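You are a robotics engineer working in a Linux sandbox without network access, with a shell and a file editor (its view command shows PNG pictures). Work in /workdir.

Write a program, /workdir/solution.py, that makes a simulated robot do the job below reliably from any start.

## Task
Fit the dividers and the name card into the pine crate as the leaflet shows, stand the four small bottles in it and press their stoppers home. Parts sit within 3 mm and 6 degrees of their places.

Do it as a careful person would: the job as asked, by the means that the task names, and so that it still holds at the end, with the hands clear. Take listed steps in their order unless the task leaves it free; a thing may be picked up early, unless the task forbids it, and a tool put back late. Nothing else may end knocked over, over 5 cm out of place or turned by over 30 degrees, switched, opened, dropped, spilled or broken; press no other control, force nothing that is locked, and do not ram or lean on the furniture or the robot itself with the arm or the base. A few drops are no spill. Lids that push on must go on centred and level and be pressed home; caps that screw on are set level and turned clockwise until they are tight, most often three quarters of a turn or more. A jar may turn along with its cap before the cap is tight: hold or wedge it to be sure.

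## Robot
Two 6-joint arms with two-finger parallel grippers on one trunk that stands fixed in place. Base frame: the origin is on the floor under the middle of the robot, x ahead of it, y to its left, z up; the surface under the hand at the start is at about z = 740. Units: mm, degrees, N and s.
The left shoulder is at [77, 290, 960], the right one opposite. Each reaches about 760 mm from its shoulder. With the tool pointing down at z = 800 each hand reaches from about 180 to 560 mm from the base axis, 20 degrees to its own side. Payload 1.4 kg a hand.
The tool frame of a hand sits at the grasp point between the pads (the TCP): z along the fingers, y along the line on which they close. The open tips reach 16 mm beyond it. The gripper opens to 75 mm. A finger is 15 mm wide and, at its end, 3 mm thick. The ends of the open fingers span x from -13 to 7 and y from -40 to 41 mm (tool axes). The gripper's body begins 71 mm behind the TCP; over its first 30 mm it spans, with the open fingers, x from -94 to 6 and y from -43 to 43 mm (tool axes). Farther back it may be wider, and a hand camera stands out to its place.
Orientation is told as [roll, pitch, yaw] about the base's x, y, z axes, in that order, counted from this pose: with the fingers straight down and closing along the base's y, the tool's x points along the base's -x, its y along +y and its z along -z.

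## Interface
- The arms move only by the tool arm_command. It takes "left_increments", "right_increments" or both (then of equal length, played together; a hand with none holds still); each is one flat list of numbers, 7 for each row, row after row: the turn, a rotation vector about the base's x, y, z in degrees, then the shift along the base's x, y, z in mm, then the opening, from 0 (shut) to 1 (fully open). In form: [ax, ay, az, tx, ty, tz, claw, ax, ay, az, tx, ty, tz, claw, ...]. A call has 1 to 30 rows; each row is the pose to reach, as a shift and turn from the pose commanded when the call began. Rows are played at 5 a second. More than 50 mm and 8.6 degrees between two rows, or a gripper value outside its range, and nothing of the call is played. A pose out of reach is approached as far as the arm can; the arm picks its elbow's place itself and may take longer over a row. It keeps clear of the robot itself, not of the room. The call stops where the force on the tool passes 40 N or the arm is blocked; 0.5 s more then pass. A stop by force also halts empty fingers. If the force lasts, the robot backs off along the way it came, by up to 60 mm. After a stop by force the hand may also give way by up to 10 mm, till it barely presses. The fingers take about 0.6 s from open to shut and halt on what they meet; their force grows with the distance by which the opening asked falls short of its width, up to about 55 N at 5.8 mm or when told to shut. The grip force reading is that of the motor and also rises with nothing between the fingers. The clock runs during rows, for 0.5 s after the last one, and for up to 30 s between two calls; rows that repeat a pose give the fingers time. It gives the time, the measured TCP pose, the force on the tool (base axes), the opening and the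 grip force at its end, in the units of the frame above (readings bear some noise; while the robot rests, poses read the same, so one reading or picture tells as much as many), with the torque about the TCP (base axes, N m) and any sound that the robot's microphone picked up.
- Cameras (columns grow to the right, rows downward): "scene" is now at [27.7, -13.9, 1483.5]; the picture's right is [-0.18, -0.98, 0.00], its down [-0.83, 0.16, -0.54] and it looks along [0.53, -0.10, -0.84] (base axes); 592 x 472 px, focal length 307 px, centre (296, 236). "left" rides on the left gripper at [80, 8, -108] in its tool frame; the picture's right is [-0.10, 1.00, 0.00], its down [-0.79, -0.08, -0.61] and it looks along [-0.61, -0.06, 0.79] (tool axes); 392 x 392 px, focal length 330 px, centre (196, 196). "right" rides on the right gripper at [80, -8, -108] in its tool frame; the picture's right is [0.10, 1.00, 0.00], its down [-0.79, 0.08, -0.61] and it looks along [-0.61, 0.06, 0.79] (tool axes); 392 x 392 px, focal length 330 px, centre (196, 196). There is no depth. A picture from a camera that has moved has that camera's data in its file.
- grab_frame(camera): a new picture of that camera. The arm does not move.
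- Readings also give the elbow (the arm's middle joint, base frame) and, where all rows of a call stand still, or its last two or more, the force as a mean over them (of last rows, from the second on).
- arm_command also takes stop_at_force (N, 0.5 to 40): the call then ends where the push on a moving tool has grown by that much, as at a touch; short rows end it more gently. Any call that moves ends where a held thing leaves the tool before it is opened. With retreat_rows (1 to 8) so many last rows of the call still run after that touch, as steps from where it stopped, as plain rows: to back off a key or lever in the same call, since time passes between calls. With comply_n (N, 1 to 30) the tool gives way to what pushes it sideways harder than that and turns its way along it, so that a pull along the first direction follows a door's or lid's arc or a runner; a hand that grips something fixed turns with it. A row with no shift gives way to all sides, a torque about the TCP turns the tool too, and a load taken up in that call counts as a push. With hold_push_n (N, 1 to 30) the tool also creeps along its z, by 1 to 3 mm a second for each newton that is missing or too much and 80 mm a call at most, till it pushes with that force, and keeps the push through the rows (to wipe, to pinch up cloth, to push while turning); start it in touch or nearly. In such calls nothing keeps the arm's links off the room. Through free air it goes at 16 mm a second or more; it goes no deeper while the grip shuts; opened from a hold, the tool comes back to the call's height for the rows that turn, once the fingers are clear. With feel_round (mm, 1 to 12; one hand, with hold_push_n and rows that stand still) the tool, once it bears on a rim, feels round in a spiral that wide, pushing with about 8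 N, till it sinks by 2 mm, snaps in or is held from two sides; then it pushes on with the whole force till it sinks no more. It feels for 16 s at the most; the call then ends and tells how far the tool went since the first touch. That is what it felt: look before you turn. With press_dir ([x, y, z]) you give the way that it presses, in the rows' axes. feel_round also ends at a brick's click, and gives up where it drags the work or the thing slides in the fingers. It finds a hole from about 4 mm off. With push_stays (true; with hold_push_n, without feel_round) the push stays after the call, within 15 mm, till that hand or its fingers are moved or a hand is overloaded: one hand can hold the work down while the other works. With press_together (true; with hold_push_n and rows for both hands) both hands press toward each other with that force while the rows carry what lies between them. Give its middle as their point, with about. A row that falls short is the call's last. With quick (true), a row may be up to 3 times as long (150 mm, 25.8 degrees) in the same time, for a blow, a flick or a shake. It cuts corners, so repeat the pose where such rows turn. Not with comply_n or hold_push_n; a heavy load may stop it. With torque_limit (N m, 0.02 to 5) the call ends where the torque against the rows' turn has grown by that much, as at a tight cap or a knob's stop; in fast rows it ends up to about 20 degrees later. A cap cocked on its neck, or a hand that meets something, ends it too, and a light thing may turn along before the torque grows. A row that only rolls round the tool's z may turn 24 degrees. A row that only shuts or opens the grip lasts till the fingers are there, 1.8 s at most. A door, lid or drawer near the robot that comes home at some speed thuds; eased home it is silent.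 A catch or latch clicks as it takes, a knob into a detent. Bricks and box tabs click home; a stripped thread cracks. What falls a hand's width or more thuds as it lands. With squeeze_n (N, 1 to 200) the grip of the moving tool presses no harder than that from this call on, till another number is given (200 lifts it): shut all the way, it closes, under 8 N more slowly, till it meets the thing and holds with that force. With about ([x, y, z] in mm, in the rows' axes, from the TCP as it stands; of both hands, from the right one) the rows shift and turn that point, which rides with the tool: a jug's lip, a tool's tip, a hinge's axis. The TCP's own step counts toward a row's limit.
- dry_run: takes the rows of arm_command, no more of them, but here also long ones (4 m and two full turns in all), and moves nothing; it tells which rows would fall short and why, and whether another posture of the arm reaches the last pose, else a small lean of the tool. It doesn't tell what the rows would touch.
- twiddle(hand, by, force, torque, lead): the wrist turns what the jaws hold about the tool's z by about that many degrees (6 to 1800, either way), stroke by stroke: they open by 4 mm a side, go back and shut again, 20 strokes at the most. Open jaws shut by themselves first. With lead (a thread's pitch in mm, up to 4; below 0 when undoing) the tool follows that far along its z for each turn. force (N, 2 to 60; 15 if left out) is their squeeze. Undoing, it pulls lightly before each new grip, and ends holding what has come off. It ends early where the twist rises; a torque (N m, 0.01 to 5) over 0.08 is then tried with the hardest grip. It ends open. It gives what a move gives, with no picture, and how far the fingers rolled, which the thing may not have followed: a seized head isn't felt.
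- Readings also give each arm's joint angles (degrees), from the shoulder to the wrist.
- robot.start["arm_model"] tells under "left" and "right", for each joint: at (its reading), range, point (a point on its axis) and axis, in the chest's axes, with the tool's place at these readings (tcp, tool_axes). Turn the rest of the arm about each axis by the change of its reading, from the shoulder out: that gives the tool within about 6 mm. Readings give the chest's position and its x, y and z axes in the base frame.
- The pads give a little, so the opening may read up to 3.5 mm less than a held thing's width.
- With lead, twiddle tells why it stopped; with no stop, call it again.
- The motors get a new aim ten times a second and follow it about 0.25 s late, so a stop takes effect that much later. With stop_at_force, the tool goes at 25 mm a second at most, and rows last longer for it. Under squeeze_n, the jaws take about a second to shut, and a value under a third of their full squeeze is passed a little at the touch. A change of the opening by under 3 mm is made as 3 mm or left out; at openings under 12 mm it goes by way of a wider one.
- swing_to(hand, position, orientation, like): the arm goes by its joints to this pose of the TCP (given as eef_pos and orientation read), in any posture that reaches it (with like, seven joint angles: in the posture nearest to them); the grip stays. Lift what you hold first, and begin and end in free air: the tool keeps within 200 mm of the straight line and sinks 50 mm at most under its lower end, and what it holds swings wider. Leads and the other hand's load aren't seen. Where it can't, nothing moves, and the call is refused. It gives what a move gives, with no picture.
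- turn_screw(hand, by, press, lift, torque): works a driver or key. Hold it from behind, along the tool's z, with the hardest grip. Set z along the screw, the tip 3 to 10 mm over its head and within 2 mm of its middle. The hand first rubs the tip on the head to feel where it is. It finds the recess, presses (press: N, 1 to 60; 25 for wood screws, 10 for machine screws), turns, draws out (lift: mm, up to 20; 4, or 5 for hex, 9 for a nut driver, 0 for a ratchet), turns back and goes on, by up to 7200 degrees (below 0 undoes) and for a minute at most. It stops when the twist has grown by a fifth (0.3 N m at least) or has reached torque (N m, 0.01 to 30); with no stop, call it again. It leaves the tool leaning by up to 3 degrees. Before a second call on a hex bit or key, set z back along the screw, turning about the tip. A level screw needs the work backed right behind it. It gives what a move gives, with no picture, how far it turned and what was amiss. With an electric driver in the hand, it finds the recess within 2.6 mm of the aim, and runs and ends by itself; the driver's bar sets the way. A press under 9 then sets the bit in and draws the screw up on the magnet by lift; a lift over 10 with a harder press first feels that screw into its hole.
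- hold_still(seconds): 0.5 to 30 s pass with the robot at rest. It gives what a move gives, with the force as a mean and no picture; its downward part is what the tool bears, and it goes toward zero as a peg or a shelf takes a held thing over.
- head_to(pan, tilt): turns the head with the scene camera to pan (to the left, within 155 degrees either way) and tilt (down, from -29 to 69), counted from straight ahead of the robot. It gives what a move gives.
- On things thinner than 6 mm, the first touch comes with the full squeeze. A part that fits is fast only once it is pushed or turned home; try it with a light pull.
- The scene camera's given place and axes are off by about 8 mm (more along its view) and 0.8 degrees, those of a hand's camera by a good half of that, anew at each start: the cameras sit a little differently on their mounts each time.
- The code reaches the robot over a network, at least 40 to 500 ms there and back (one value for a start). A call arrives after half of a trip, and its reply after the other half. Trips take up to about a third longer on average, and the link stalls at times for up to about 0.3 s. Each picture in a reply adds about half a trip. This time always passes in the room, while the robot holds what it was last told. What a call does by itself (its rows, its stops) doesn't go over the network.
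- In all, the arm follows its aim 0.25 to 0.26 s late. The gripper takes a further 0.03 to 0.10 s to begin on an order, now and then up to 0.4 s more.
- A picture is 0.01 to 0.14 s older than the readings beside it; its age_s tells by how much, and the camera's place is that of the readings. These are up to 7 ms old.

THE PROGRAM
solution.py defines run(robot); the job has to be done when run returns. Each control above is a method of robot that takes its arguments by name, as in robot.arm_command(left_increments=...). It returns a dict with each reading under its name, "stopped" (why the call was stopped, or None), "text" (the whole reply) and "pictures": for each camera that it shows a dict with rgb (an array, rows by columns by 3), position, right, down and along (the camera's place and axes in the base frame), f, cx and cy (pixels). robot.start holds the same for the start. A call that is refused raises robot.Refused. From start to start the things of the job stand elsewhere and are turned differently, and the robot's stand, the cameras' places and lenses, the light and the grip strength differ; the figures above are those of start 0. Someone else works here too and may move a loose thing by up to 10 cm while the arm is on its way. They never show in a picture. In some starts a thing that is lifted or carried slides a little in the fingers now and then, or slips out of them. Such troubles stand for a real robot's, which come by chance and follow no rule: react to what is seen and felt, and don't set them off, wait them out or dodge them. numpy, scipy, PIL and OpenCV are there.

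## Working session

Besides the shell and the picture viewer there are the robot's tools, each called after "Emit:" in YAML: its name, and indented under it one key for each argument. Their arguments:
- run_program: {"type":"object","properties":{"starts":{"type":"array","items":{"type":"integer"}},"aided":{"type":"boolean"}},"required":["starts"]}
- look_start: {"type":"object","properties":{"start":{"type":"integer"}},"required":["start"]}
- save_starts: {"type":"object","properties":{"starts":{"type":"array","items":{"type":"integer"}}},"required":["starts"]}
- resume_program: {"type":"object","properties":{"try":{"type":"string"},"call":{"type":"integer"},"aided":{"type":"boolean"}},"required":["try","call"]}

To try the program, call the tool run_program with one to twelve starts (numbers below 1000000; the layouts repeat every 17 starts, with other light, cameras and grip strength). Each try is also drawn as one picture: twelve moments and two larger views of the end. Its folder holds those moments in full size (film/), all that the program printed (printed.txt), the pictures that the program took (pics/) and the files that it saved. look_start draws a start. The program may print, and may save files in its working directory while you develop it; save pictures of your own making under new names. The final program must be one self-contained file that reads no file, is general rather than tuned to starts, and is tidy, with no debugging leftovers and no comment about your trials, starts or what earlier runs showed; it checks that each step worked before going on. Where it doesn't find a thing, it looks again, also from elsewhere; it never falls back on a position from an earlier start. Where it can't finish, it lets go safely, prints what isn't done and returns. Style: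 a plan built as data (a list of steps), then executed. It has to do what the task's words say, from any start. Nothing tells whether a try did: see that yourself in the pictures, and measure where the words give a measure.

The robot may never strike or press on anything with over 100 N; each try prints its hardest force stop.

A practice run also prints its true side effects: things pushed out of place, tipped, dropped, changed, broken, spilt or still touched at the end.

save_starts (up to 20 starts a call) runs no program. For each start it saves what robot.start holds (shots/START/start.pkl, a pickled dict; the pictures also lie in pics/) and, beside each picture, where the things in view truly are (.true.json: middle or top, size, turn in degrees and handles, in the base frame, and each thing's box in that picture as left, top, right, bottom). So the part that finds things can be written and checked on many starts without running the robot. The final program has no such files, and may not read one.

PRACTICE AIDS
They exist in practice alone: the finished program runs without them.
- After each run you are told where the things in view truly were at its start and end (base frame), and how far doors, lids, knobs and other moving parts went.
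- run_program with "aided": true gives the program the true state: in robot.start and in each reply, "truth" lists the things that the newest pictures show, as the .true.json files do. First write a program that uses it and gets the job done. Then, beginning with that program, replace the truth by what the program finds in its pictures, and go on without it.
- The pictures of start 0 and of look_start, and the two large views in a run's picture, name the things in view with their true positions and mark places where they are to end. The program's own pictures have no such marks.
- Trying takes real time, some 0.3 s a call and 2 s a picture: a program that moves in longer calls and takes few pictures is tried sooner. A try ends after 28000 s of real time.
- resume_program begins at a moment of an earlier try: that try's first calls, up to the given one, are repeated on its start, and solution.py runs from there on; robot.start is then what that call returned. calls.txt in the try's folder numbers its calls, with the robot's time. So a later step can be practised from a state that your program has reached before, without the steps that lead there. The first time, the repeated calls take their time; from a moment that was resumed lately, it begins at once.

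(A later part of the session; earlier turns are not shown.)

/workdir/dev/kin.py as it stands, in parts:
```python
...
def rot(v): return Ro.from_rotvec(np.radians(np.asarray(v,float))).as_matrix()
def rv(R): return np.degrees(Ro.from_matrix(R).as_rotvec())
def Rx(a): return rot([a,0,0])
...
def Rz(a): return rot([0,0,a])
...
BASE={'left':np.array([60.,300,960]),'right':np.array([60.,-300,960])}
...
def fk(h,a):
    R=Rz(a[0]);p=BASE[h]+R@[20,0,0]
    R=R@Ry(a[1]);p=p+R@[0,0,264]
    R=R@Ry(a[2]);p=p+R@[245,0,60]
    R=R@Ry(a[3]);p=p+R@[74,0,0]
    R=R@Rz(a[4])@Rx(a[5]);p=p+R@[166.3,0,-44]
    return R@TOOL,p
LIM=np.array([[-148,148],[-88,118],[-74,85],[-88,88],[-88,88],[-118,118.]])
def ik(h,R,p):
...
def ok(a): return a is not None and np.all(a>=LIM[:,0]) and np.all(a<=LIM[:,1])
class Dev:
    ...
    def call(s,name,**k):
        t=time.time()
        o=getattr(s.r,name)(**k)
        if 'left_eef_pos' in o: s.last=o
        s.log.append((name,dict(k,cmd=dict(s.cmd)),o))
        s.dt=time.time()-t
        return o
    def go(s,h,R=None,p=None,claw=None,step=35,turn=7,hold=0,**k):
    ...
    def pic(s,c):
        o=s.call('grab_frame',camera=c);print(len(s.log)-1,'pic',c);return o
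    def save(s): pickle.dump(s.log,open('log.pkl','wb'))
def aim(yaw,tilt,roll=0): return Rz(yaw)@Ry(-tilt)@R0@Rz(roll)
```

View /workdir/v/s.png

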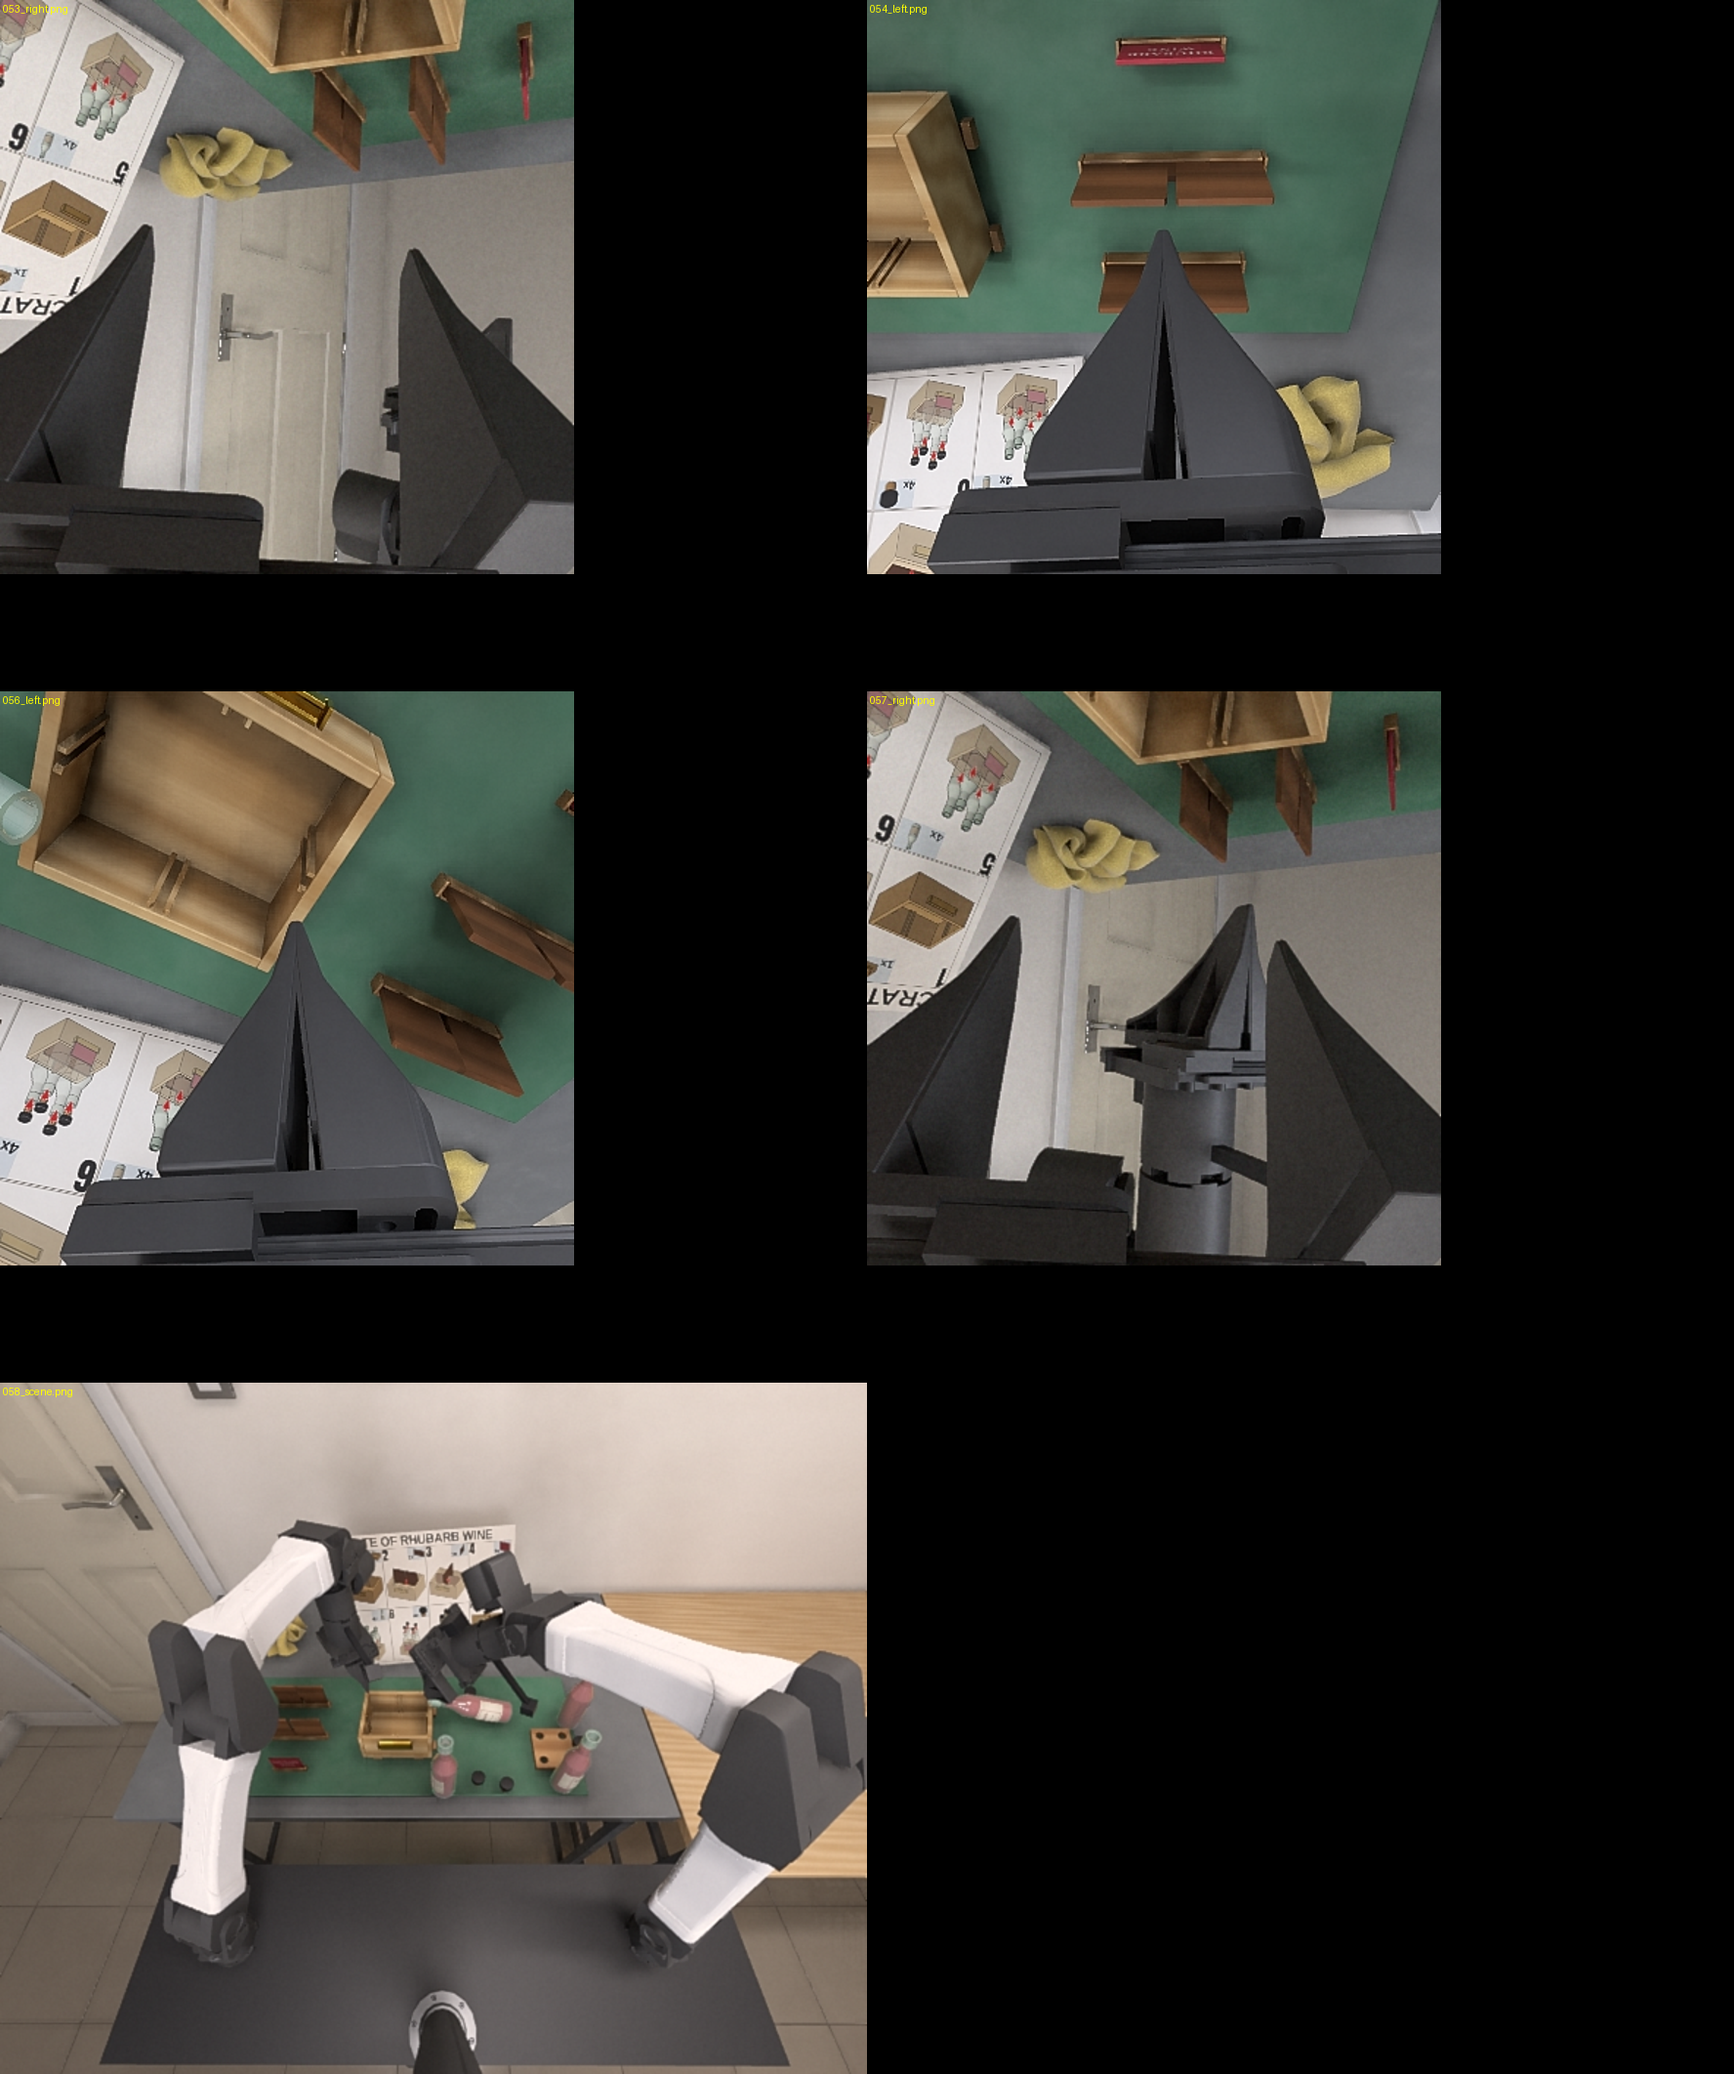

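```bash
cd /workdir; cat > dev/ov.py <<'E'
import pickle,sys,glob,cv2
from kin import *
def load(run):
    return pickle.load(open(glob.glob('/workdir/runs/'+run+'*')[0]+'/log.pkl','rb'))
def pics(log):
    out=[];last=None
    for i,(n,k,o) in enumerate(log):
        if 'left_eef_pos' in o: last=o
        for c,p in o.get('pictures',{}).items():
            out.append(dict(i=i,cam=c,rgb=p['rgb'],R=np.c_[p['right'],p['down'],p['along']],p=np.array(p['position']),f=p['f'],c=np.array([p['cx'],p['cy']]),read=last,truth=o.get('truth')))
    return out
def proj(P,X):
    Y=(np.asarray(X,float)-P['p'])@P['R']
    return Y[...,:2]/Y[...,2:]*P['f']+P['c']
def box(x0,x1,y0,y1,z0,z1):
    E=[]
    for a in (x0,x1):
        for b in (y0,y1): E.append(([a,b,z0],[a,b,z1]))
        for c in (z0,z1): E.append(([a,y0,c],[a,y1,c]))
    for b in (y0,y1):
        for c in (z0,z1): E.append(([x0,b,c],[x1,b,c]))
    return E
def draw(P,E,sc=3,col=(255,0,255)):
    im=cv2.resize(P['rgb'],None,fx=sc,fy=sc,interpolation=cv2.INTER_CUBIC)
    for a,b in E:
        u=proj(P,[a,b])*sc-0.5
        cv2.line(im,tuple((u[0]*16).astype(int)),tuple((u[1]*16).astype(int)),col,1,cv2.LINE_AA,4)
    return im
def show(ims,cols,name='s'):
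    h=max(i.shape[0] for i in ims);w=max(i.shape[1] for i in ims)
    W=np.zeros((h*((len(ims)+cols-1)//cols),w*cols,3),np.uint8)
    for k,i in enumerate(ims): W[(k//cols)*h:(k//cols)*h+i.shape[0],(k%cols)*w:(k%cols)*w+i.shape[1]]=i
    cv2.imwrite(f'/workdir/v/{name}.png',W[...,::-1])
E
cd dev; python3 -c "
from ov import *
Ps=[p for p in pics(load('004')) if p['cam']=='left']
E=box(419.5,550.5,15.5,164.5,749,819)
show([draw(p,E,2) for p in Ps[1:3]],2)
show([cv2.resize(Ps[2]['rgb'][:240,40:360],None,fx=5,fy=5,interpolation=cv2.INTER_CUBIC)],1,'a')
print(Ps[1]['truth'])
"
```

```text
[{'name': 'long divider', 'centre': [465.0, 320.0, 786.0], 'size': [132.0, 5.0, 74.0], 'yaw': -90.0, 'tilt': 0, 'foot_top_z': [749.0, 823.0]}, {'name': 'short divider', 'centre': [555.0, 320.0, 786.0], 'size': [114.0, 5.0, 74.0], 'yaw': -90.0, 'tilt': 0, 'foot_top_z': [749.0, 823.0]}, {'name': 'name card', 'centre': [385.0, 320.0, 775.0], 'size': [64.0, 3.0, 52.0], 'yaw': -90.0, 'tilt': 0, 'foot_top_z': [749.0, 801.0]}, {'name': 'small rhubarb wine bottle', 'centre': [531.0, -180.0, 844.0], 'size': [51.0, 51.0, 190.0], 'yaw': -86.0, 'tilt': 0, 'foot_top_z': [749.0, 939.0]}, {'name': 'small rhubarb wine bottle', 'centre': [507.0, -298.0, 844.0], 'size': [51.0, 51.0, 190.0], 'yaw': 49.0, 'tilt': 0, 'foot_top_z': [749.0, 939.0]}, {'name': 'small rhubarb wine bottle', 'centre': [342.0, -9.0, 844.0], 'size': [51.0, 51.0, 190.0], 'yaw': 157.0, 'tilt': 0, 'foot_top_z': [749.0, 939.0]}, {'name': 'small rhubarb wine bottle', 'centre': [352.0, -258.0, 844.0], 'size': [51.0, 51.0, 190.0], 'yaw': -30.0, 'tilt': 0, 'foot_top_z': [749.0, 939.0]}, {'name': 'cork stopper', 'centre': [575.0, -75.0, 764.0], 'size': [29.0, 29.0, 31.0], 'yaw': 104.0, 'tilt': 0, 'foot_top_z': [749.0, 780.0]}, {'name': 'cork stopper',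 'centre': [339.0, -137.0, 764.0], 'size': [29.0, 29.0, 31.0], 'yaw': -103.0, 'tilt': 0, 'foot_top_z': [749.0, 780.0]}, {'name': 'cork stopper', 'centre': [436.0, -305.0, 764.0], 'size': [29.0, 29.0, 31.0], 'yaw': 81.0, 'tilt': 0, 'foot_top_z': [749.0, 780.0]}, {'name': 'cork stopper', 'centre': [353.0, -80.0, 764.0], 'size': [29.0, 29.0, 31.0], 'yaw': 45.0, 'tilt': 0, 'foot_top_z': [749.0, 780.0]}, {'name': 'pine bottle crate', 'centre': [480.0, 90.0, 784.0], 'size': [149.0, 141.0, 70.0], 'yaw': -90.0, 'tilt': 0, 'foot_top_z': [749.0, 819.0]}, {'name': 'green work board', 'centre': [485.0, 90.0, 752.0], 'size': [800.0, 320.0, 25.0], 'yaw': -90.0, 'tilt': 0, 'foot_top_z': [740.0, 765.0]}, {'name': 'crate leaflet', 'centre': [801.0, 27.0, 873.0], 'size': [420.0, 193.0, 265.0], 'yaw': -83.0, 'tilt': 0, 'foot_top_z': [740.0, 1005.0]}]
```

View /workdir/v/s.png

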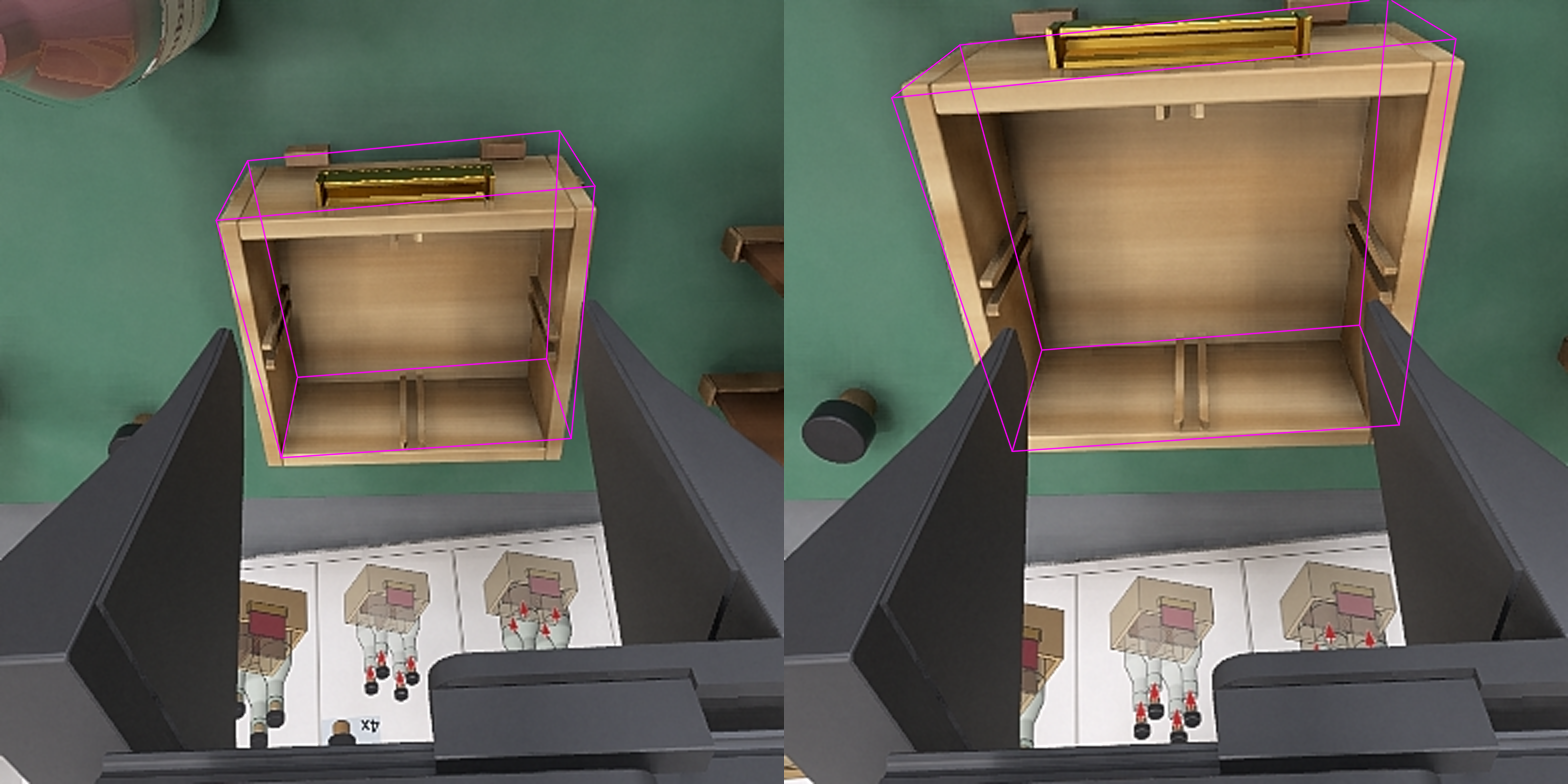

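View /workdir/v/a.png

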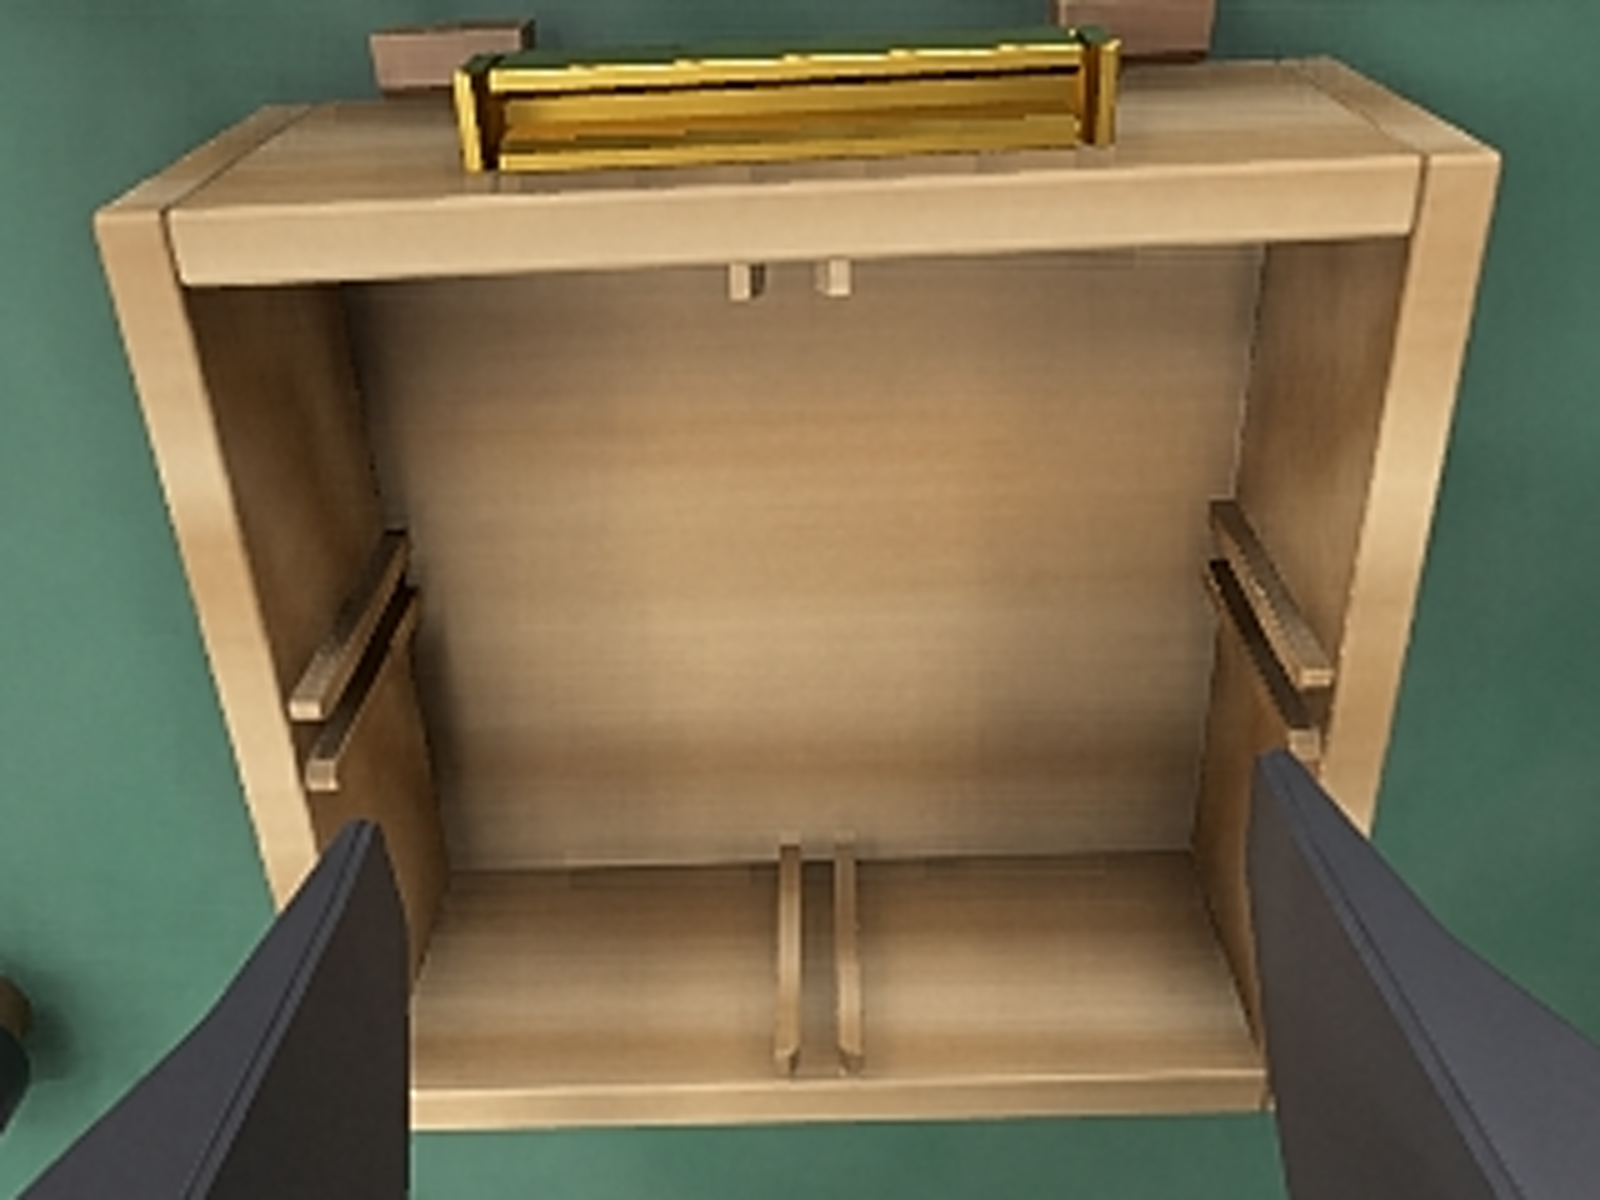

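```bash
cd /workdir; cat > dev/safe.py <<'E'
from kin import *
CAM={'left':np.array([80,8,-108.]),'right':np.array([80,-8,-108.])}
SPH=np.array([[-3,38,8,10],[-3,-38,8,10],[-10,45,-20,18],[-10,-45,-20,18],[-20,52,-55,28],[-20,-52,-55,28],[-65,52,-60,28],[-65,-52,-60,28],[-20,0,-86,30],[-70,0,-86,30],[-44,0,-125,40],[-44,0,-166,45],[-44,0,-210,55],[85,0,-112,30],[45,0,-130,15],[10,0,-145,15]],float)
def clear(truth,R,p):
    X=p+SPH[:,:3]@R.T;r=SPH[:,3];m=(X[:,2]-r-749).min()
    for t in truth:
        if 'board' in t['name']: continue
        c=np.array(t['centre']);s=np.array(t['size'])/2
        if t['tilt']>45: s=np.array([100,100,30])
        Y=np.abs((X-c)@Rz(t['yaw']))-s
        m=min(m,(np.linalg.norm(np.maximum(Y,0),axis=1)+np.minimum(Y.max(1),0)-r).min())
    return min(m,(700-X[:,0]-r).min())
def pathok(h,truth,A,B,mar=15):
    v=rv(B[0]@A[0].T)
    for t in np.linspace(0,1,25)[1:]:
        R=rot(v*t)@A[0];p=A[1]+(B[1]-A[1])*t
        a=ik(h,R,p)
        if a is None or np.any(a<LIM[:,0]+1) or np.any(a>LIM[:,1]-1) or clear(truth,R,p)<mar: return False
    return True
def gojoint(d,h,a1,claw=None,hold=0):
    a0=ik(h,*d.cmd[h]);n=int(np.ceil(np.abs(a1-a0).max()/3.0))+1
    if claw is not None: d.claw[h]=claw
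    P=[fk(h,a0+(a1-a0)*(i+1)/n) for i in range(n)];P+=[P[-1]]*hold
    for k in range(0,len(P),30):
        Rc,pc=d.cmd[h]
        rows=[x for R,p in P[k:k+30] for x in [*rv(R@Rc.T),*(p-pc),d.claw[h]]]
        d.cmd[h]=P[k:k+30][-1]
        d.call('arm_command',**{h+'_increments':[float(x) for x in rows]})
def park(d,h):
    s=1 if h=='left' else -1
    gojoint(d,h,np.r_[ik(h,*d.cmd[h])[0],0,-10,80,0,0])
    gojoint(d,h,np.array([s*55,0,-10,80,0,0.]))
E
cat > solution.py <<'E'
import sys,os
sys.path.insert(0,'/workdir/dev')
from safe import *
def run(robot):
    d=Dev(robot)
    rng=np.random.default_rng(int(robot.start['left_eef_pos'][0]*10))
    try:
        park(d,'left');park(d,'right');o=d.pic('scene');truth=o['truth']
        C=np.array([t['centre'] for t in truth if t['name']=='long divider'][0])+[20,-230,0]
        truth=truth+[dict(name='crate',centre=C-[5,0,0],size=[149,141,70],yaw=-90,tilt=0)]
        for h in ('left','right'):
            s=1 if h=='left' else -1
            gojoint(d,h,np.array([-s*15,0,-10,80,0,0.]))
            n=0
            for it in range(200000):
                if n>=(22 if h=='left' else 16): break
                az=np.degrees(np.arctan2(*(C-BASE[h])[1::-1]))
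                R=Rz(az)@Rx(rng.uniform(-25,25))@aim(rng.uniform(-100,100),rng.uniform(-10,45))
                cam=C+rng.uniform(-25,25,3)-R@rot([0,rng.uniform(5,15),0])@np.array([-.61,-s*.06,.79])*rng.uniform(190,380)
                p=cam-R@CAM[h]
                if not ok(ik(h,R,p)) or not pathok(h,truth,d.cmd[h],(R,p)): continue
                d.go(h,R,p,hold=1);d.pic(h);n+=1
            R,p=d.cmd[h]
            for z in (1020,1000,980):
                if pathok(h,truth,(R,p),(R,np.r_[p[:2],max(z,p[2])]),5): d.go(h,R,np.r_[p[:2],max(z,p[2])]);break
            park(d,h)
    finally: d.save()
E
```

```text
(no output)
```

Emit:
run_program:
  starts: [7,0,9,12]
  aided: true

```text
start 7: the program ran to its end; ended at 176 s after 88 calls; force stops 0; side effects: none; picture: runs/005_start7/film.png
truly, at the start (base frame, mm): long divider middle [465.0, 320.0, 786.0], turned -90.0 degrees; short divider middle [555.0, 320.0, 786.0], turned -90.0 degrees; name card middle [385.0, 320.0, 775.0], turned -90.0 degrees; small rhubarb wine bottle middle [531.0, -180.0, 844.0], turned -86.0 degrees; small rhubarb wine bottle middle [507.0, -298.0, 844.0], turned 49.0 degrees; small rhubarb wine bottle middle [342.0, -9.0, 844.0], turned 157.0 degrees; small rhubarb wine bottle middle [352.0, -258.0, 844.0], turned -30.0 degrees; cork stopper middle [575.0, -75.0, 764.0], turned 104.0 degrees; cork stopper middle [339.0, -137.0, 764.0], turned -103.0 degrees; cork stopper middle [436.0, -305.0, 764.0], turned 81.0 degrees; cork stopper middle [353.0, -80.0, 764.0], turned 45.0 degrees; pine bottle crate middle [480.0, 90.0, 784.0], turned -90.0 degrees; green work board middle [485.0, 90.0, 752.0], turned -90.0 degrees
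truly, at the end (base frame, mm): long divider middle [465.0, 320.0, 786.0], turned -90.0 degrees; short divider middle [555.0, 320.0, 786.0], turned -90.0 degrees; name card middle [385.0, 320.0, 775.0], turned -90.0 degrees; small rhubarb wine bottle middle [531.0, -180.0, 844.0], turned -86.0 degrees; small rhubarb wine bottle middle [507.0, -298.0, 844.0], turned 49.0 degrees; small rhubarb wine bottle middle [342.0, -9.0, 844.0], turned 157.0 degrees; small rhubarb wine bottle middle [352.0, -258.0, 844.0], turned -30.0 degrees; cork stopper middle [575.0, -75.0, 764.0], turned 104.0 degrees; cork stopper middle [339.0, -137.0, 764.0], turned -103.0 degrees; cork stopper middle [436.0, -305.0, 764.0], turned 81.0 degrees; cork stopper middle [353.0, -80.0, 764.0], turned 45.0 degrees
44 pic left
45 left t 91.9 dt 2.5 p [510.6  94.1 856.8] err [-0.3  2.1  1.6] [-0.4  0.2  0.4] F [-3.8, 1.7, -0.7] w 75.1 None []
46 pic left
47 left t 94.8 dt 1.8 p [468.1 172.7 955.3] err [-0.7 -1.5 -4.2] [ 0.1  0.5 -0.3] F [-6.3, 1.7, -3.0] w 75.1 None []
48 pic left
49 left t 97.7 dt 1.9 p [507.4 185.6 890.7] err [-1.1 -1.7  2.1] [-0. -0.  0.] F [4.6, -1.0, 2.0] w 75.1 None []
50 pic left
55 right t 122.0 dt 2.8 p [478.5 -15.7 913.1] err [ 1.7 -1.4  2.3] [ 0.2 -0.3 -0.5] F [-7.1, -4.3, -2.2] w 75.1 None []
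56 pic right
57 right t 125.6 dt 2.3 p [486.8 -10.2 887.4] err [-0.7  0.3 -3.8] [-0.7  0.2  0.4] F [2.5, 0.3, 0.0] w 75.1 None []
58 pic right
59 right t 128.6 dt 2.0 p [384.6  43.6 957.9] err [-0.1 -0.4  0.4] [0.3 0.3 0.3] F [-2.6, -3.9, -2.8] w 75.1 None []
60 pic right
61 right t 132.3 dt 2.4 p [470.4  16.7 944.7] err [-1.2  1.  -0.3] [ 0.  -0.1  0.1] F [-2.1, -1.6, -0.6] w 75.1 None []
62 pic right
63 right t 134.7 dt 1.7 p [483.4 -40.  870.9] err [-1.5 -0.6 -3.9] [-0.6  0.6  0.2] F [3.3, 1.1, 0.0] w 75.1 None []
64 pic right
65 right t 136.9 dt 1.4 p [474.4 -36.7 855. ] err [-0.6  0.8 -2.2] [-0.2  0.1 -0.2] F [0.4, 0.9, -0.4] w 75.1 None []
66 pic right
67 right t 139.5 dt 1.6 p [478.8  40.2 865.8] err [-0.3 -1.3  2. ] [ 0.2 -0.1  0.1] F [-4.7, -3.7, -1.4] w 75.1 None []
68 pic right
69 right t 141.7 dt 1.3 p [491.  -12.7 898.8] err [-2.2  1.6 -0.1] [ 0.2  0.1 -0.3] F [-4.0, -2.0, -2.4] w 75.1 None []
70 pic right
71 right t 145.0 dt 2.1 p [432.7  -7.  917.9] err [-0.7  0.2 -3.5] [-0.4 -0.1  0.4] F [4.5, 2.1, 0.6] w 75.1 None []
72 pic right
73 right t 147.6 dt 1.5 p [421.9  34.4 900.8] err [-0.2 -0.5  1.7] [ 0.4 -0.1 -0.4] F [-1.5, -2.9, -0.4] w 75.1 None []
74 pic right
75 right t 149.8 dt 1.2 p [462.4  58.5 894.7] err [-1.3 -0.1  3.2] [ 0.1 -0.1 -0. ] F [-2.8, -1.4, -0.2] w 75.1 None []
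76 pic right
77 right t 153.8 dt 2.6 p [370.1  52.6 991. ] err [ 0.6  0.4 -3.2] [-0.2  0.1  0.2] F [-1.3, -1.5, -1.2] w 75.1 None []
78 pic right
79 right t 157.1 dt 2.2 p [449.4 -28.4 913.4] err [-1.2  0.1  1.3] [-0.2 -0.3 -0.4] F [-4.1, -1.0, -0.4] w 75.1 None []
80 pic right
81 right t 159.9 dt 1.8 p [465.2 -72.7 892.9] err [-0.9  0.3 -2.1] [-0.4  0.7 -0. ] F [1.9, 0.6, 0.5] w 75.1 None []
82 pic right
83 right t 161.9 dt 1.2 p [486.4 -15.9 871. ] err [-0.1 -0.7  2. ] [0.1 0.1 0. ] F [0.4, 0.7, 0.2] w 75.1 None []
84 pic right
85 right t 164.2 dt 1.4 p [475.   -4.9 883.1] err [-0.3  1.1  0.8] [-0.  -0.6  0.1] F [-6.4, -3.6, -1.2] w 75.1 None []
86 pic right

start 0: the program ran to its end; ended at 143 s after 87 calls; force stops 0; side effects: none; picture: runs/005_start0/film.png
truly, at the start (base frame, mm): long divider middle [465.0, 270.0, 786.0], turned -90.0 degrees; short divider middle [555.0, 270.0, 786.0], turned -90.0 degrees; name card middle [385.0, 270.0, 775.0], turned -90.0 degrees; small rhubarb wine bottle middle [353.0, -196.0, 844.0], turned 67.0 degrees; small rhubarb wine bottle middle [329.0, -327.0, 844.0], turned -106.0 degrees; small rhubarb wine bottle middle [617.0, -68.0, 844.0], turned -83.0 degrees; small rhubarb wine bottle middle [363.0, 12.0, 844.0], turned -163.0 degrees; cork stopper middle [454.0, -141.0, 764.0], turned -155.0 degrees; cork stopper middle [570.0, -337.0, 764.0], turned -75.0 degrees; cork stopper middle [488.0, -329.0, 764.0], turned -140.0 degrees; cork stopper middle [580.0, -263.0, 764.0], turned 100.0 degrees; pine bottle crate middle [480.0, 40.0, 784.0], turned -90.0 degrees; green work board middle [485.0, 40.0, 752.0], turned -90.0 degrees
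truly, at the end (base frame, mm): long divider middle [465.0, 270.0, 786.0], turned -90.0 degrees; short divider middle [555.0, 270.0, 786.0], turned -90.0 degrees; name card middle [385.0, 270.0, 775.0], turned -90.0 degrees; small rhubarb wine bottle middle [353.0, -196.0, 844.0], turned 67.0 degrees; small rhubarb wine bottle middle [329.0, -327.0, 844.0], turned -106.0 degrees; small rhubarb wine bottle middle [617.0, -68.0, 844.0], turned -83.0 degrees; small rhubarb wine bottle middle [363.0, 12.0, 844.0], turned -163.0 degrees; cork stopper middle [454.0, -141.0, 764.0], turned -155.0 degrees; cork stopper middle [570.0, -337.0, 764.0], turned -75.0 degrees; cork stopper middle [488.0, -329.0, 764.0], turned -140.0 degrees; cork stopper middle [580.0, -263.0, 764.0], turned 100.0 degrees
ic left
45 left t 73.0 dt 1.7 p [466.7 146.  935.5] err [-1.3 -0.   0.8] [-0.4  0.1  0.2] F [-1.9, 0.6, -0.4] w 75.0 None []
46 pic left
47 left t 75.1 dt 1.5 p [424.8 139.7 993.1] err [ 0.9  1.  -2.3] [ 0.2  0.4 -0.4] F [-2.8, 1.7, -1.5] w 75.0 None []
48 pic left
49 left t 76.9 dt 1.4 p [462.7 100.5 898.3] err [-0.5 -1.4  2.3] [ 0.1 -0.2  0.1] F [-6.2, 2.6, -1.3] w 75.0 None []
50 pic left
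54 right t 95.7 dt 1.6 p [399.  -78.4 953.6] err [ 1.  -2.   3.4] [-0.1 -0.4 -0.1] F [0.7, -0.7, 0.6] w 75.0 None []
55 pic right
56 right t 98.2 dt 1.7 p [ 423.1 -119.8  945.2] err [-1.4  0.6  0.5] [-0.  -0.2 -0.1] F [-1.6, 0.0, -0.4] w 75.0 None []
57 pic right
58 right t 100.1 dt 1.2 p [445.8 -93.3 971.8] err [-1.  -1.6  0.3] [ 0.3 -0.3 -0. ] F [-3.6, -2.1, -1.4] w 75.0 None []
59 pic right
60 right t 102.5 dt 1.8 p [483.  -63.4 862.6] err [0.3 1.9 3.1] [-0.4 -0.2 -0.1] F [-0.5, -0.5, 0.2] w 75.0 None []
61 pic right
62 right t 105.3 dt 2.0 p [438.1 -57.1 948.5] err [ 0.3 -0.5  0.7] [0.3 0.3 0.2] F [-1.5, -1.4, -0.8] w 75.0 None []
63 pic right
64 right t 108.0 dt 1.6 p [ 452.4 -125.6  930.5] err [-0.  -0.1  1.8] [-0.1 -0.4  0.2] F [-0.6, 0.0, 0.1] w 75.0 None []
65 pic right
66 right t 110.9 dt 1.9 p [383.9 -35.  964.4] err [ 1.5 -0.3 -2.4] [-0.   0.1  0.3] F [0.7, 0.6, -0.6] w 75.0 None []
67 pic right
68 right t 112.3 dt 1.0 p [407.   -6.1 968.2] err [-1.1 -1.9 -4.4] [-0.4  0.8 -0. ] F [-0.9, -2.3, -1.1] w 75.0 None []
69 pic right
70 right t 115.2 dt 2.0 p [442.  -89.1 935.8] err [0.4 0.6 2.3] [-0.  -0.3 -0.5] F [-1.7, -0.4, 0.8] w 75.0 None []
71 pic right
72 right t 117.0 dt 1.3 p [460.2 -26.9 926.4] err [-1.  -0.3  3. ] [ 0.7 -0.5  0.3] F [-5.2, -3.3, -1.3] w 75.0 None []
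73 pic right
74 right t 119.7 dt 1.9 p [ 523.7 -128.4  897.7] err [0.4 0.3 1.7] [-0.4 -0.2  0.1] F [-3.7, 0.4, -0.2] w 75.0 None []
75 pic right
76 right t 121.4 dt 1.1 p [ 476.7 -135.4  923.9] err [ 0.5  0.5 -1.2] [0.3 0.3 0. ] F [2.8, 0.3, -0.2] w 75.0 None []
77 pic right
78 right t 123.9 dt 1.7 p [355.9 -73.5 942.6] err [-0.   0.4 -0.4] [0.2 0.  0.2] F [2.1, 0.4, 1.2] w 75.0 None []
79 pic right
80 right t 126.1 dt 1.5 p [ 472.6 -154.   922.8] err [-1.4 -1.2  0.9] [-0.1 -0.3 -0. ] F [-4.5, -0.7, -1.7] w 75.0 None []
81 pic right
82 right t 128.2 dt 1.5 p [499.3 -56.4 933.6] err [-1.9 -2.1  0.9] [-0.   0.4 -0.6] F [-1.4, -0.5, -0.4] w 75.0 None []
83 pic right
84 right t 131.3 dt 2.4 p [451.9 -33.7 898.8] err [ 1.3 -0.2 -0.5] [ 0.3 -0.3  0.2] F [1.8, 0.8, 0.8] w 75.0 None []
85 pic right

start 9: the program ran to its end; ended at 188 s after 88 calls; force stops 0; side effects: none; picture: runs/005_start9/film.png
truly, at the start (base frame, mm): long divider middle [415.0, 270.0, 786.0], turned -90.0 degrees; short divider middle [505.0, 270.0, 786.0], turned -90.0 degrees; name card middle [335.0, 270.0, 775.0], turned -90.0 degrees; small rhubarb wine bottle middle [291.0, -310.0, 844.0], turned -89.0 degrees; small rhubarb wine bottle middle [278.0, 27.0, 844.0], turned -29.0 degrees; small rhubarb wine bottle middle [490.0, -482.0, 765.0], turned 179.0 degrees; small rhubarb wine bottle middle [491.0, -285.0, 844.0], turned 111.0 degrees; cork stopper middle [533.0, -14.0, 764.0], turned -117.0 degrees; cork stopper middle [322.0, -132.0, 764.0], turned 18.0 degrees; cork stopper middle [482.0, -103.0, 764.0], turned -72.0 degrees; cork stopper middle [271.0, -379.0, 755.0], turned 113.0 degrees; pine bottle crate middle [430.0, 40.0, 784.0], turned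 -90.0 degrees; green work board middle [435.0, 40.0, 752.0], turned -90.0 degrees
truly, at the end (base frame, mm): long divider middle [415.0, 270.0, 786.0], turned -90.0 degrees; short divider middle [505.0, 270.0, 786.0], turned -90.0 degrees; name card middle [335.0, 270.0, 775.0], turned -90.0 degrees; small rhubarb wine bottle middle [291.0, -310.0, 844.0], turned -89.0 degrees; small rhubarb wine bottle middle [278.0, 27.0, 844.0], turned -29.0 degrees; small rhubarb wine bottle middle [490.0, -482.0, 765.0], turned 179.0 degrees; small rhubarb wine bottle middle [491.0, -285.0, 844.0], turned 111.0 degrees; cork stopper middle [533.0, -14.0, 764.0], turned -117.0 degrees; cork stopper middle [322.0, -132.0, 764.0], turned 18.0 degrees; cork stopper middle [482.0, -103.0, 764.0], turned -72.0 degrees; cork stopper middle [271.0, -379.0, 755.0], turned 113.0 degrees
None []
44 pic left
45 left t 97.7 dt 2.6 p [376.2  37.  872.7] err [ 0.   1.  -1.1] [ 0.4  0.5 -0. ] F [-1.1, 1.1, -0.9] w 75.1 None []
46 pic left
47 left t 99.9 dt 1.4 p [382.3  21.2 898. ] err [2.  0.7 2.7] [-0.3  0.1  0. ] F [-1.6, 2.4, -0.5] w 75.1 None []
48 pic left
49 left t 104.7 dt 3.4 p [504.4 135.3 877.4] err [ 6.9 -2.9  2.2] [-0.3 -2.   0.2] F [-8.6, 2.6, -2.2] w 75.1 None []
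50 pic left
55 right t 128.6 dt 1.8 p [343.3 -73.4 967. ] err [-3.8 -5.3 -0.5] [-0.4 -0.  -0.2] F [-1.8, -1.3, -1.4] w 75.1 None []
56 pic right
57 right t 132.6 dt 2.8 p [438.2 -17.3 868.2] err [-0.6 -1.6  2.2] [-0.2  0.  -0.4] F [-2.6, -0.2, -0.3] w 75.1 None []
58 pic right
59 right t 135.9 dt 2.4 p [ 318.1 -123.4  936.9] err [-0.7  1.8 -0.6] [-0.1  0.4  0.6] F [2.0, 0.9, 0.3] w 75.1 None []
60 pic right
61 right t 138.5 dt 1.9 p [449.5 -76.2 885.8] err [-3.   1.3  4. ] [-0.2 -0.2 -0.1] F [-4.6, -0.2, -0.3] w 75.1 None []
62 pic right
63 right t 142.0 dt 2.4 p [380.4  -2.2 902.7] err [ 0.6 -1.7 -2.6] [-0.1  0.3  0.2] F [4.9, 3.3, 0.1] w 75.1 None []
64 pic right
65 right t 145.1 dt 2.0 p [356.7 -61.9 961.1] err [-0.8  0.4 -0.3] [ 0.1  0.7 -0.3] F [3.5, 1.9, 0.7] w 75.1 None []
66 pic right
67 right t 149.1 dt 2.6 p [362.3  40.3 947.1] err [-1.7  0.   1. ] [-0.  -0.4  0.6] F [-2.1, -1.3, -1.1] w 75.1 None []
68 pic right
69 right t 151.8 dt 2.0 p [343.6  53.  889.7] err [-0.4  2.   4.5] [ 0.7 -0.1 -0.2] F [0.2, 0.1, 0.9] w 75.1 None []
70 pic right
71 right t 154.9 dt 2.3 p [397.   52.  890.4] err [-0.9 -1.6 -3.3] [-0.3  0.1  0.2] F [7.5, 5.6, 0.8] w 75.1 None []
72 pic right
73 right t 160.9 dt 4.3 p [450.6  -5.7 861.7] err [-1.  -0.1 -2.3] [-0.3  0.2  0.1] F [4.5, 3.6, 0.5] w 75.1 None []
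74 pic right
75 right t 163.2 dt 1.7 p [476.4 -53.6 856. ] err [-2.3 -1.2 -2.4] [-0.4  0.2  0.1] F [2.7, 1.3, -0.2] w 75.1 None []
76 pic right
77 right t 165.8 dt 1.9 p [452.9  -6.  883.7] err [0.2 0.2 2.2] [ 0.2  0.2 -0.4] F [-3.1, -1.9, -1.2] w 75.1 None []
78 pic right
79 right t 168.9 dt 2.1 p [383.2 -59.3 929.3] err [ 1.9  0.9 -3. ] [0.2 0.5 0.2] F [1.7, 0.4, 1.4] w 75.1 None []
80 pic right
81 right t 171.4 dt 1.6 p [471.2 -62.6 950.2] err [0.2 1.  1.4] [-0.1 -0.  -0.4] F [-2.6, -1.4, -1.8] w 75.1 None []
82 pic right
83 right t 173.6 dt 1.5 p [487.  -94.5 911.2] err [1.7 0.8 2. ] [-0.1 -0.3 -0.2] F [-1.3, 0.5, -0.9] w 75.1 None []
84 pic right
85 right t 176.1 dt 1.8 p [464.5 -57.2 872.8] err [ 1.9 -1.   2.6] [-0.3 -0.3 -0. ] F [-4.3, -1.6, -0.3] w 75.1 None []
86 pic right

start 12: the program ran to its end; ended at 149 s after 90 calls; force stops 0; side effects: none; picture: runs/005_start12/film.png
truly, at the start (base frame, mm): long divider middle [465.0, 370.0, 786.0], turned -90.0 degrees; short divider middle [555.0, 370.0, 786.0], turned -90.0 degrees; name card middle [385.0, 370.0, 775.0], turned -90.0 degrees; small rhubarb wine bottle middle [479.0, -74.0, 844.0], turned -177.0 degrees; small rhubarb wine bottle middle [542.0, -207.0, 844.0], turned -50.0 degrees; small rhubarb wine bottle middle [573.0, 11.0, 844.0], turned -69.0 degrees; small rhubarb wine bottle middle [602.0, 96.0, 844.0], turned -172.0 degrees; cork stopper middle [358.0, -117.0, 764.0], turned 140.0 degrees; cork stopper middle [518.0, -300.0, 755.0], turned -176.0 degrees; cork stopper middle [357.0, 107.0, 764.0], turned -115.0 degrees; cork stopper middle [413.0, -294.0, 755.0], turned 126.0 degrees; pine bottle crate middle [480.0, 140.0, 784.0], turned -90.0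 degrees; green work board middle [485.0, 140.0, 752.0], turned -90.0 degrees
truly, at the end (base frame, mm): long divider middle [465.0, 370.0, 786.0], turned -90.0 degrees; short divider middle [555.0, 370.0, 786.0], turned -90.0 degrees; name card middle [385.0, 370.0, 775.0], turned -90.0 degrees; small rhubarb wine bottle middle [479.0, -74.0, 844.0], turned -177.0 degrees; small rhubarb wine bottle middle [542.0, -207.0, 844.0], turned -50.0 degrees; small rhubarb wine bottle middle [573.0, 11.0, 844.0], turned -69.0 degrees; small rhubarb wine bottle middle [602.0, 96.0, 844.0], turned -172.0 degrees; cork stopper middle [358.0, -117.0, 764.0], turned 140.0 degrees; cork stopper middle [518.0, -300.0, 755.0], turned -176.0 degrees; cork stopper middle [357.0, 107.0, 764.0], turned -115.0 degrees; cork stopper middle [413.0, -294.0, 755.0], turned 126.0 degrees
0.7] w 75.0 None []
48 pic left
49 left t 79.8 dt 3.0 p [416.2 133.9 899.7] err [-0.8 -0.7 -1.7] [ 0.2  0.4 -0.4] F [1.3, -0.6, -0.5] w 75.0 None []
50 pic left
51 left t 81.1 dt 0.9 p [ 416.2  133.9 1000. ] err [-2.1 -0.4 -0.7] [-0.1 -0.1 -0.3] F [-5.7, 2.6, -1.9] w 75.0 None []
55 right t 100.2 dt 2.0 p [406.4  37.  969.8] err [-0.5 -3.1  1.7] [-0.3 -0.2  0.2] F [-2.5, -1.8, -1.2] w 75.0 None []
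56 pic right
57 right t 101.9 dt 1.2 p [354.2 -43.4 899.5] err [ 1.3 -0.3 -0.2] [-0.3  0.6 -0.6] F [2.2, 1.0, 0.1] w 75.0 None []
58 pic right
59 right t 104.0 dt 1.5 p [290.8 118.1 917.1] err [-1.  -0.1 -0.1] [0.2 0.1 0.5] F [-1.0, -3.7, -1.3] w 75.0 None []
60 pic right
61 right t 106.2 dt 1.6 p [387.3  34.6 853.6] err [-0.   0.9  5. ] [ 0.4 -0.2 -0.5] F [-0.9, -0.7, 0.0] w 75.0 None []
62 pic right
63 right t 107.9 dt 1.2 p [349.1  42.2 841.3] err [-0.7 -0.4 -3.6] [-0.3  0.5  0.3] F [-0.6, -1.7, -0.8] w 75.0 None []
64 pic right
65 right t 109.5 dt 1.0 p [379.8 105.7 917.9] err [ 1.7 -1.1  2.5] [0.5 0.1 0.4] F [-2.5, -3.1, -2.3] w 75.0 None []
66 pic right
67 right t 112.4 dt 1.9 p [439.   32.5 910.1] err [ 0.4  1.2 -2.2] [-0.1 -0.2 -0.4] F [1.6, 1.7, -0.4] w 75.0 None []
68 pic right
69 right t 113.9 dt 1.0 p [470.  -27.8 958.6] err [-1.7 -0.2 -1.5] [-0.1  0.1 -0.3] F [-2.4, -2.0, -1.9] w 75.0 None []
70 pic right
71 right t 117.7 dt 2.8 p [315.4 153.2 857.3] err [ 0.3 -1.   0.9] [ 0.   0.2 -0.1] F [-1.2, -3.8, -0.5] w 75.0 None []
72 pic right
73 right t 119.2 dt 1.1 p [302.6 130.5 947.5] err [ 0.6  0.5 -1.7] [ 0.1 -0.3 -0.2] F [-0.3, 2.5, 1.0] w 75.0 None []
74 pic right
75 right t 121.8 dt 1.8 p [372.6   3.1 920.9] err [-0.2  0.2 -1. ] [-0.2  0.3 -0.3] F [1.1, 1.8, 0.9] w 75.0 None []
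76 pic right
77 right t 124.1 dt 1.6 p [304.8 119.3 915. ] err [-0.6 -1.8  1.1] [0.3 0.3 0. ] F [0.0, -2.2, -0.8] w 75.0 None []
78 pic right
79 right t 125.8 dt 1.2 p [282.1  93.1 905.7] err [ 2.3  0.1 -2.5] [-0.1 -0.  -0.7] F [1.4, 2.5, 0.8] w 75.0 None []
80 pic right
81 right t 127.6 dt 1.3 p [387.3 123.6 849. ] err [0.1 1.4 1.4] [ 0.6 -0.   0.2] F [3.1, 6.7, -0.2] w 75.0 None []
82 pic right
83 right t 130.1 dt 1.9 p [413.8  74.6 927.1] err [-0.5 -0.4  1.7] [ 0.4 -0.5 -0.4] F [-3.4, -3.0, -1.0] w 75.0 None []
84 pic right
85 right t 133.6 dt 2.6 p [342.7 112.4 949.1] err [ 0.2 -2.  -4.2] [-0.4  0.6  0.2] F [-1.0, -1.3, -0.5] w 75.0 None []
86 pic right
87 right t 134.6 dt 0.8 p [ 342.7  112.4 1000. ] err [ 1.4 -0.2 -1. ] [0.4 0.2 0.3] F [-3.2, -5.9, -2.3] w 75.0 None []
```

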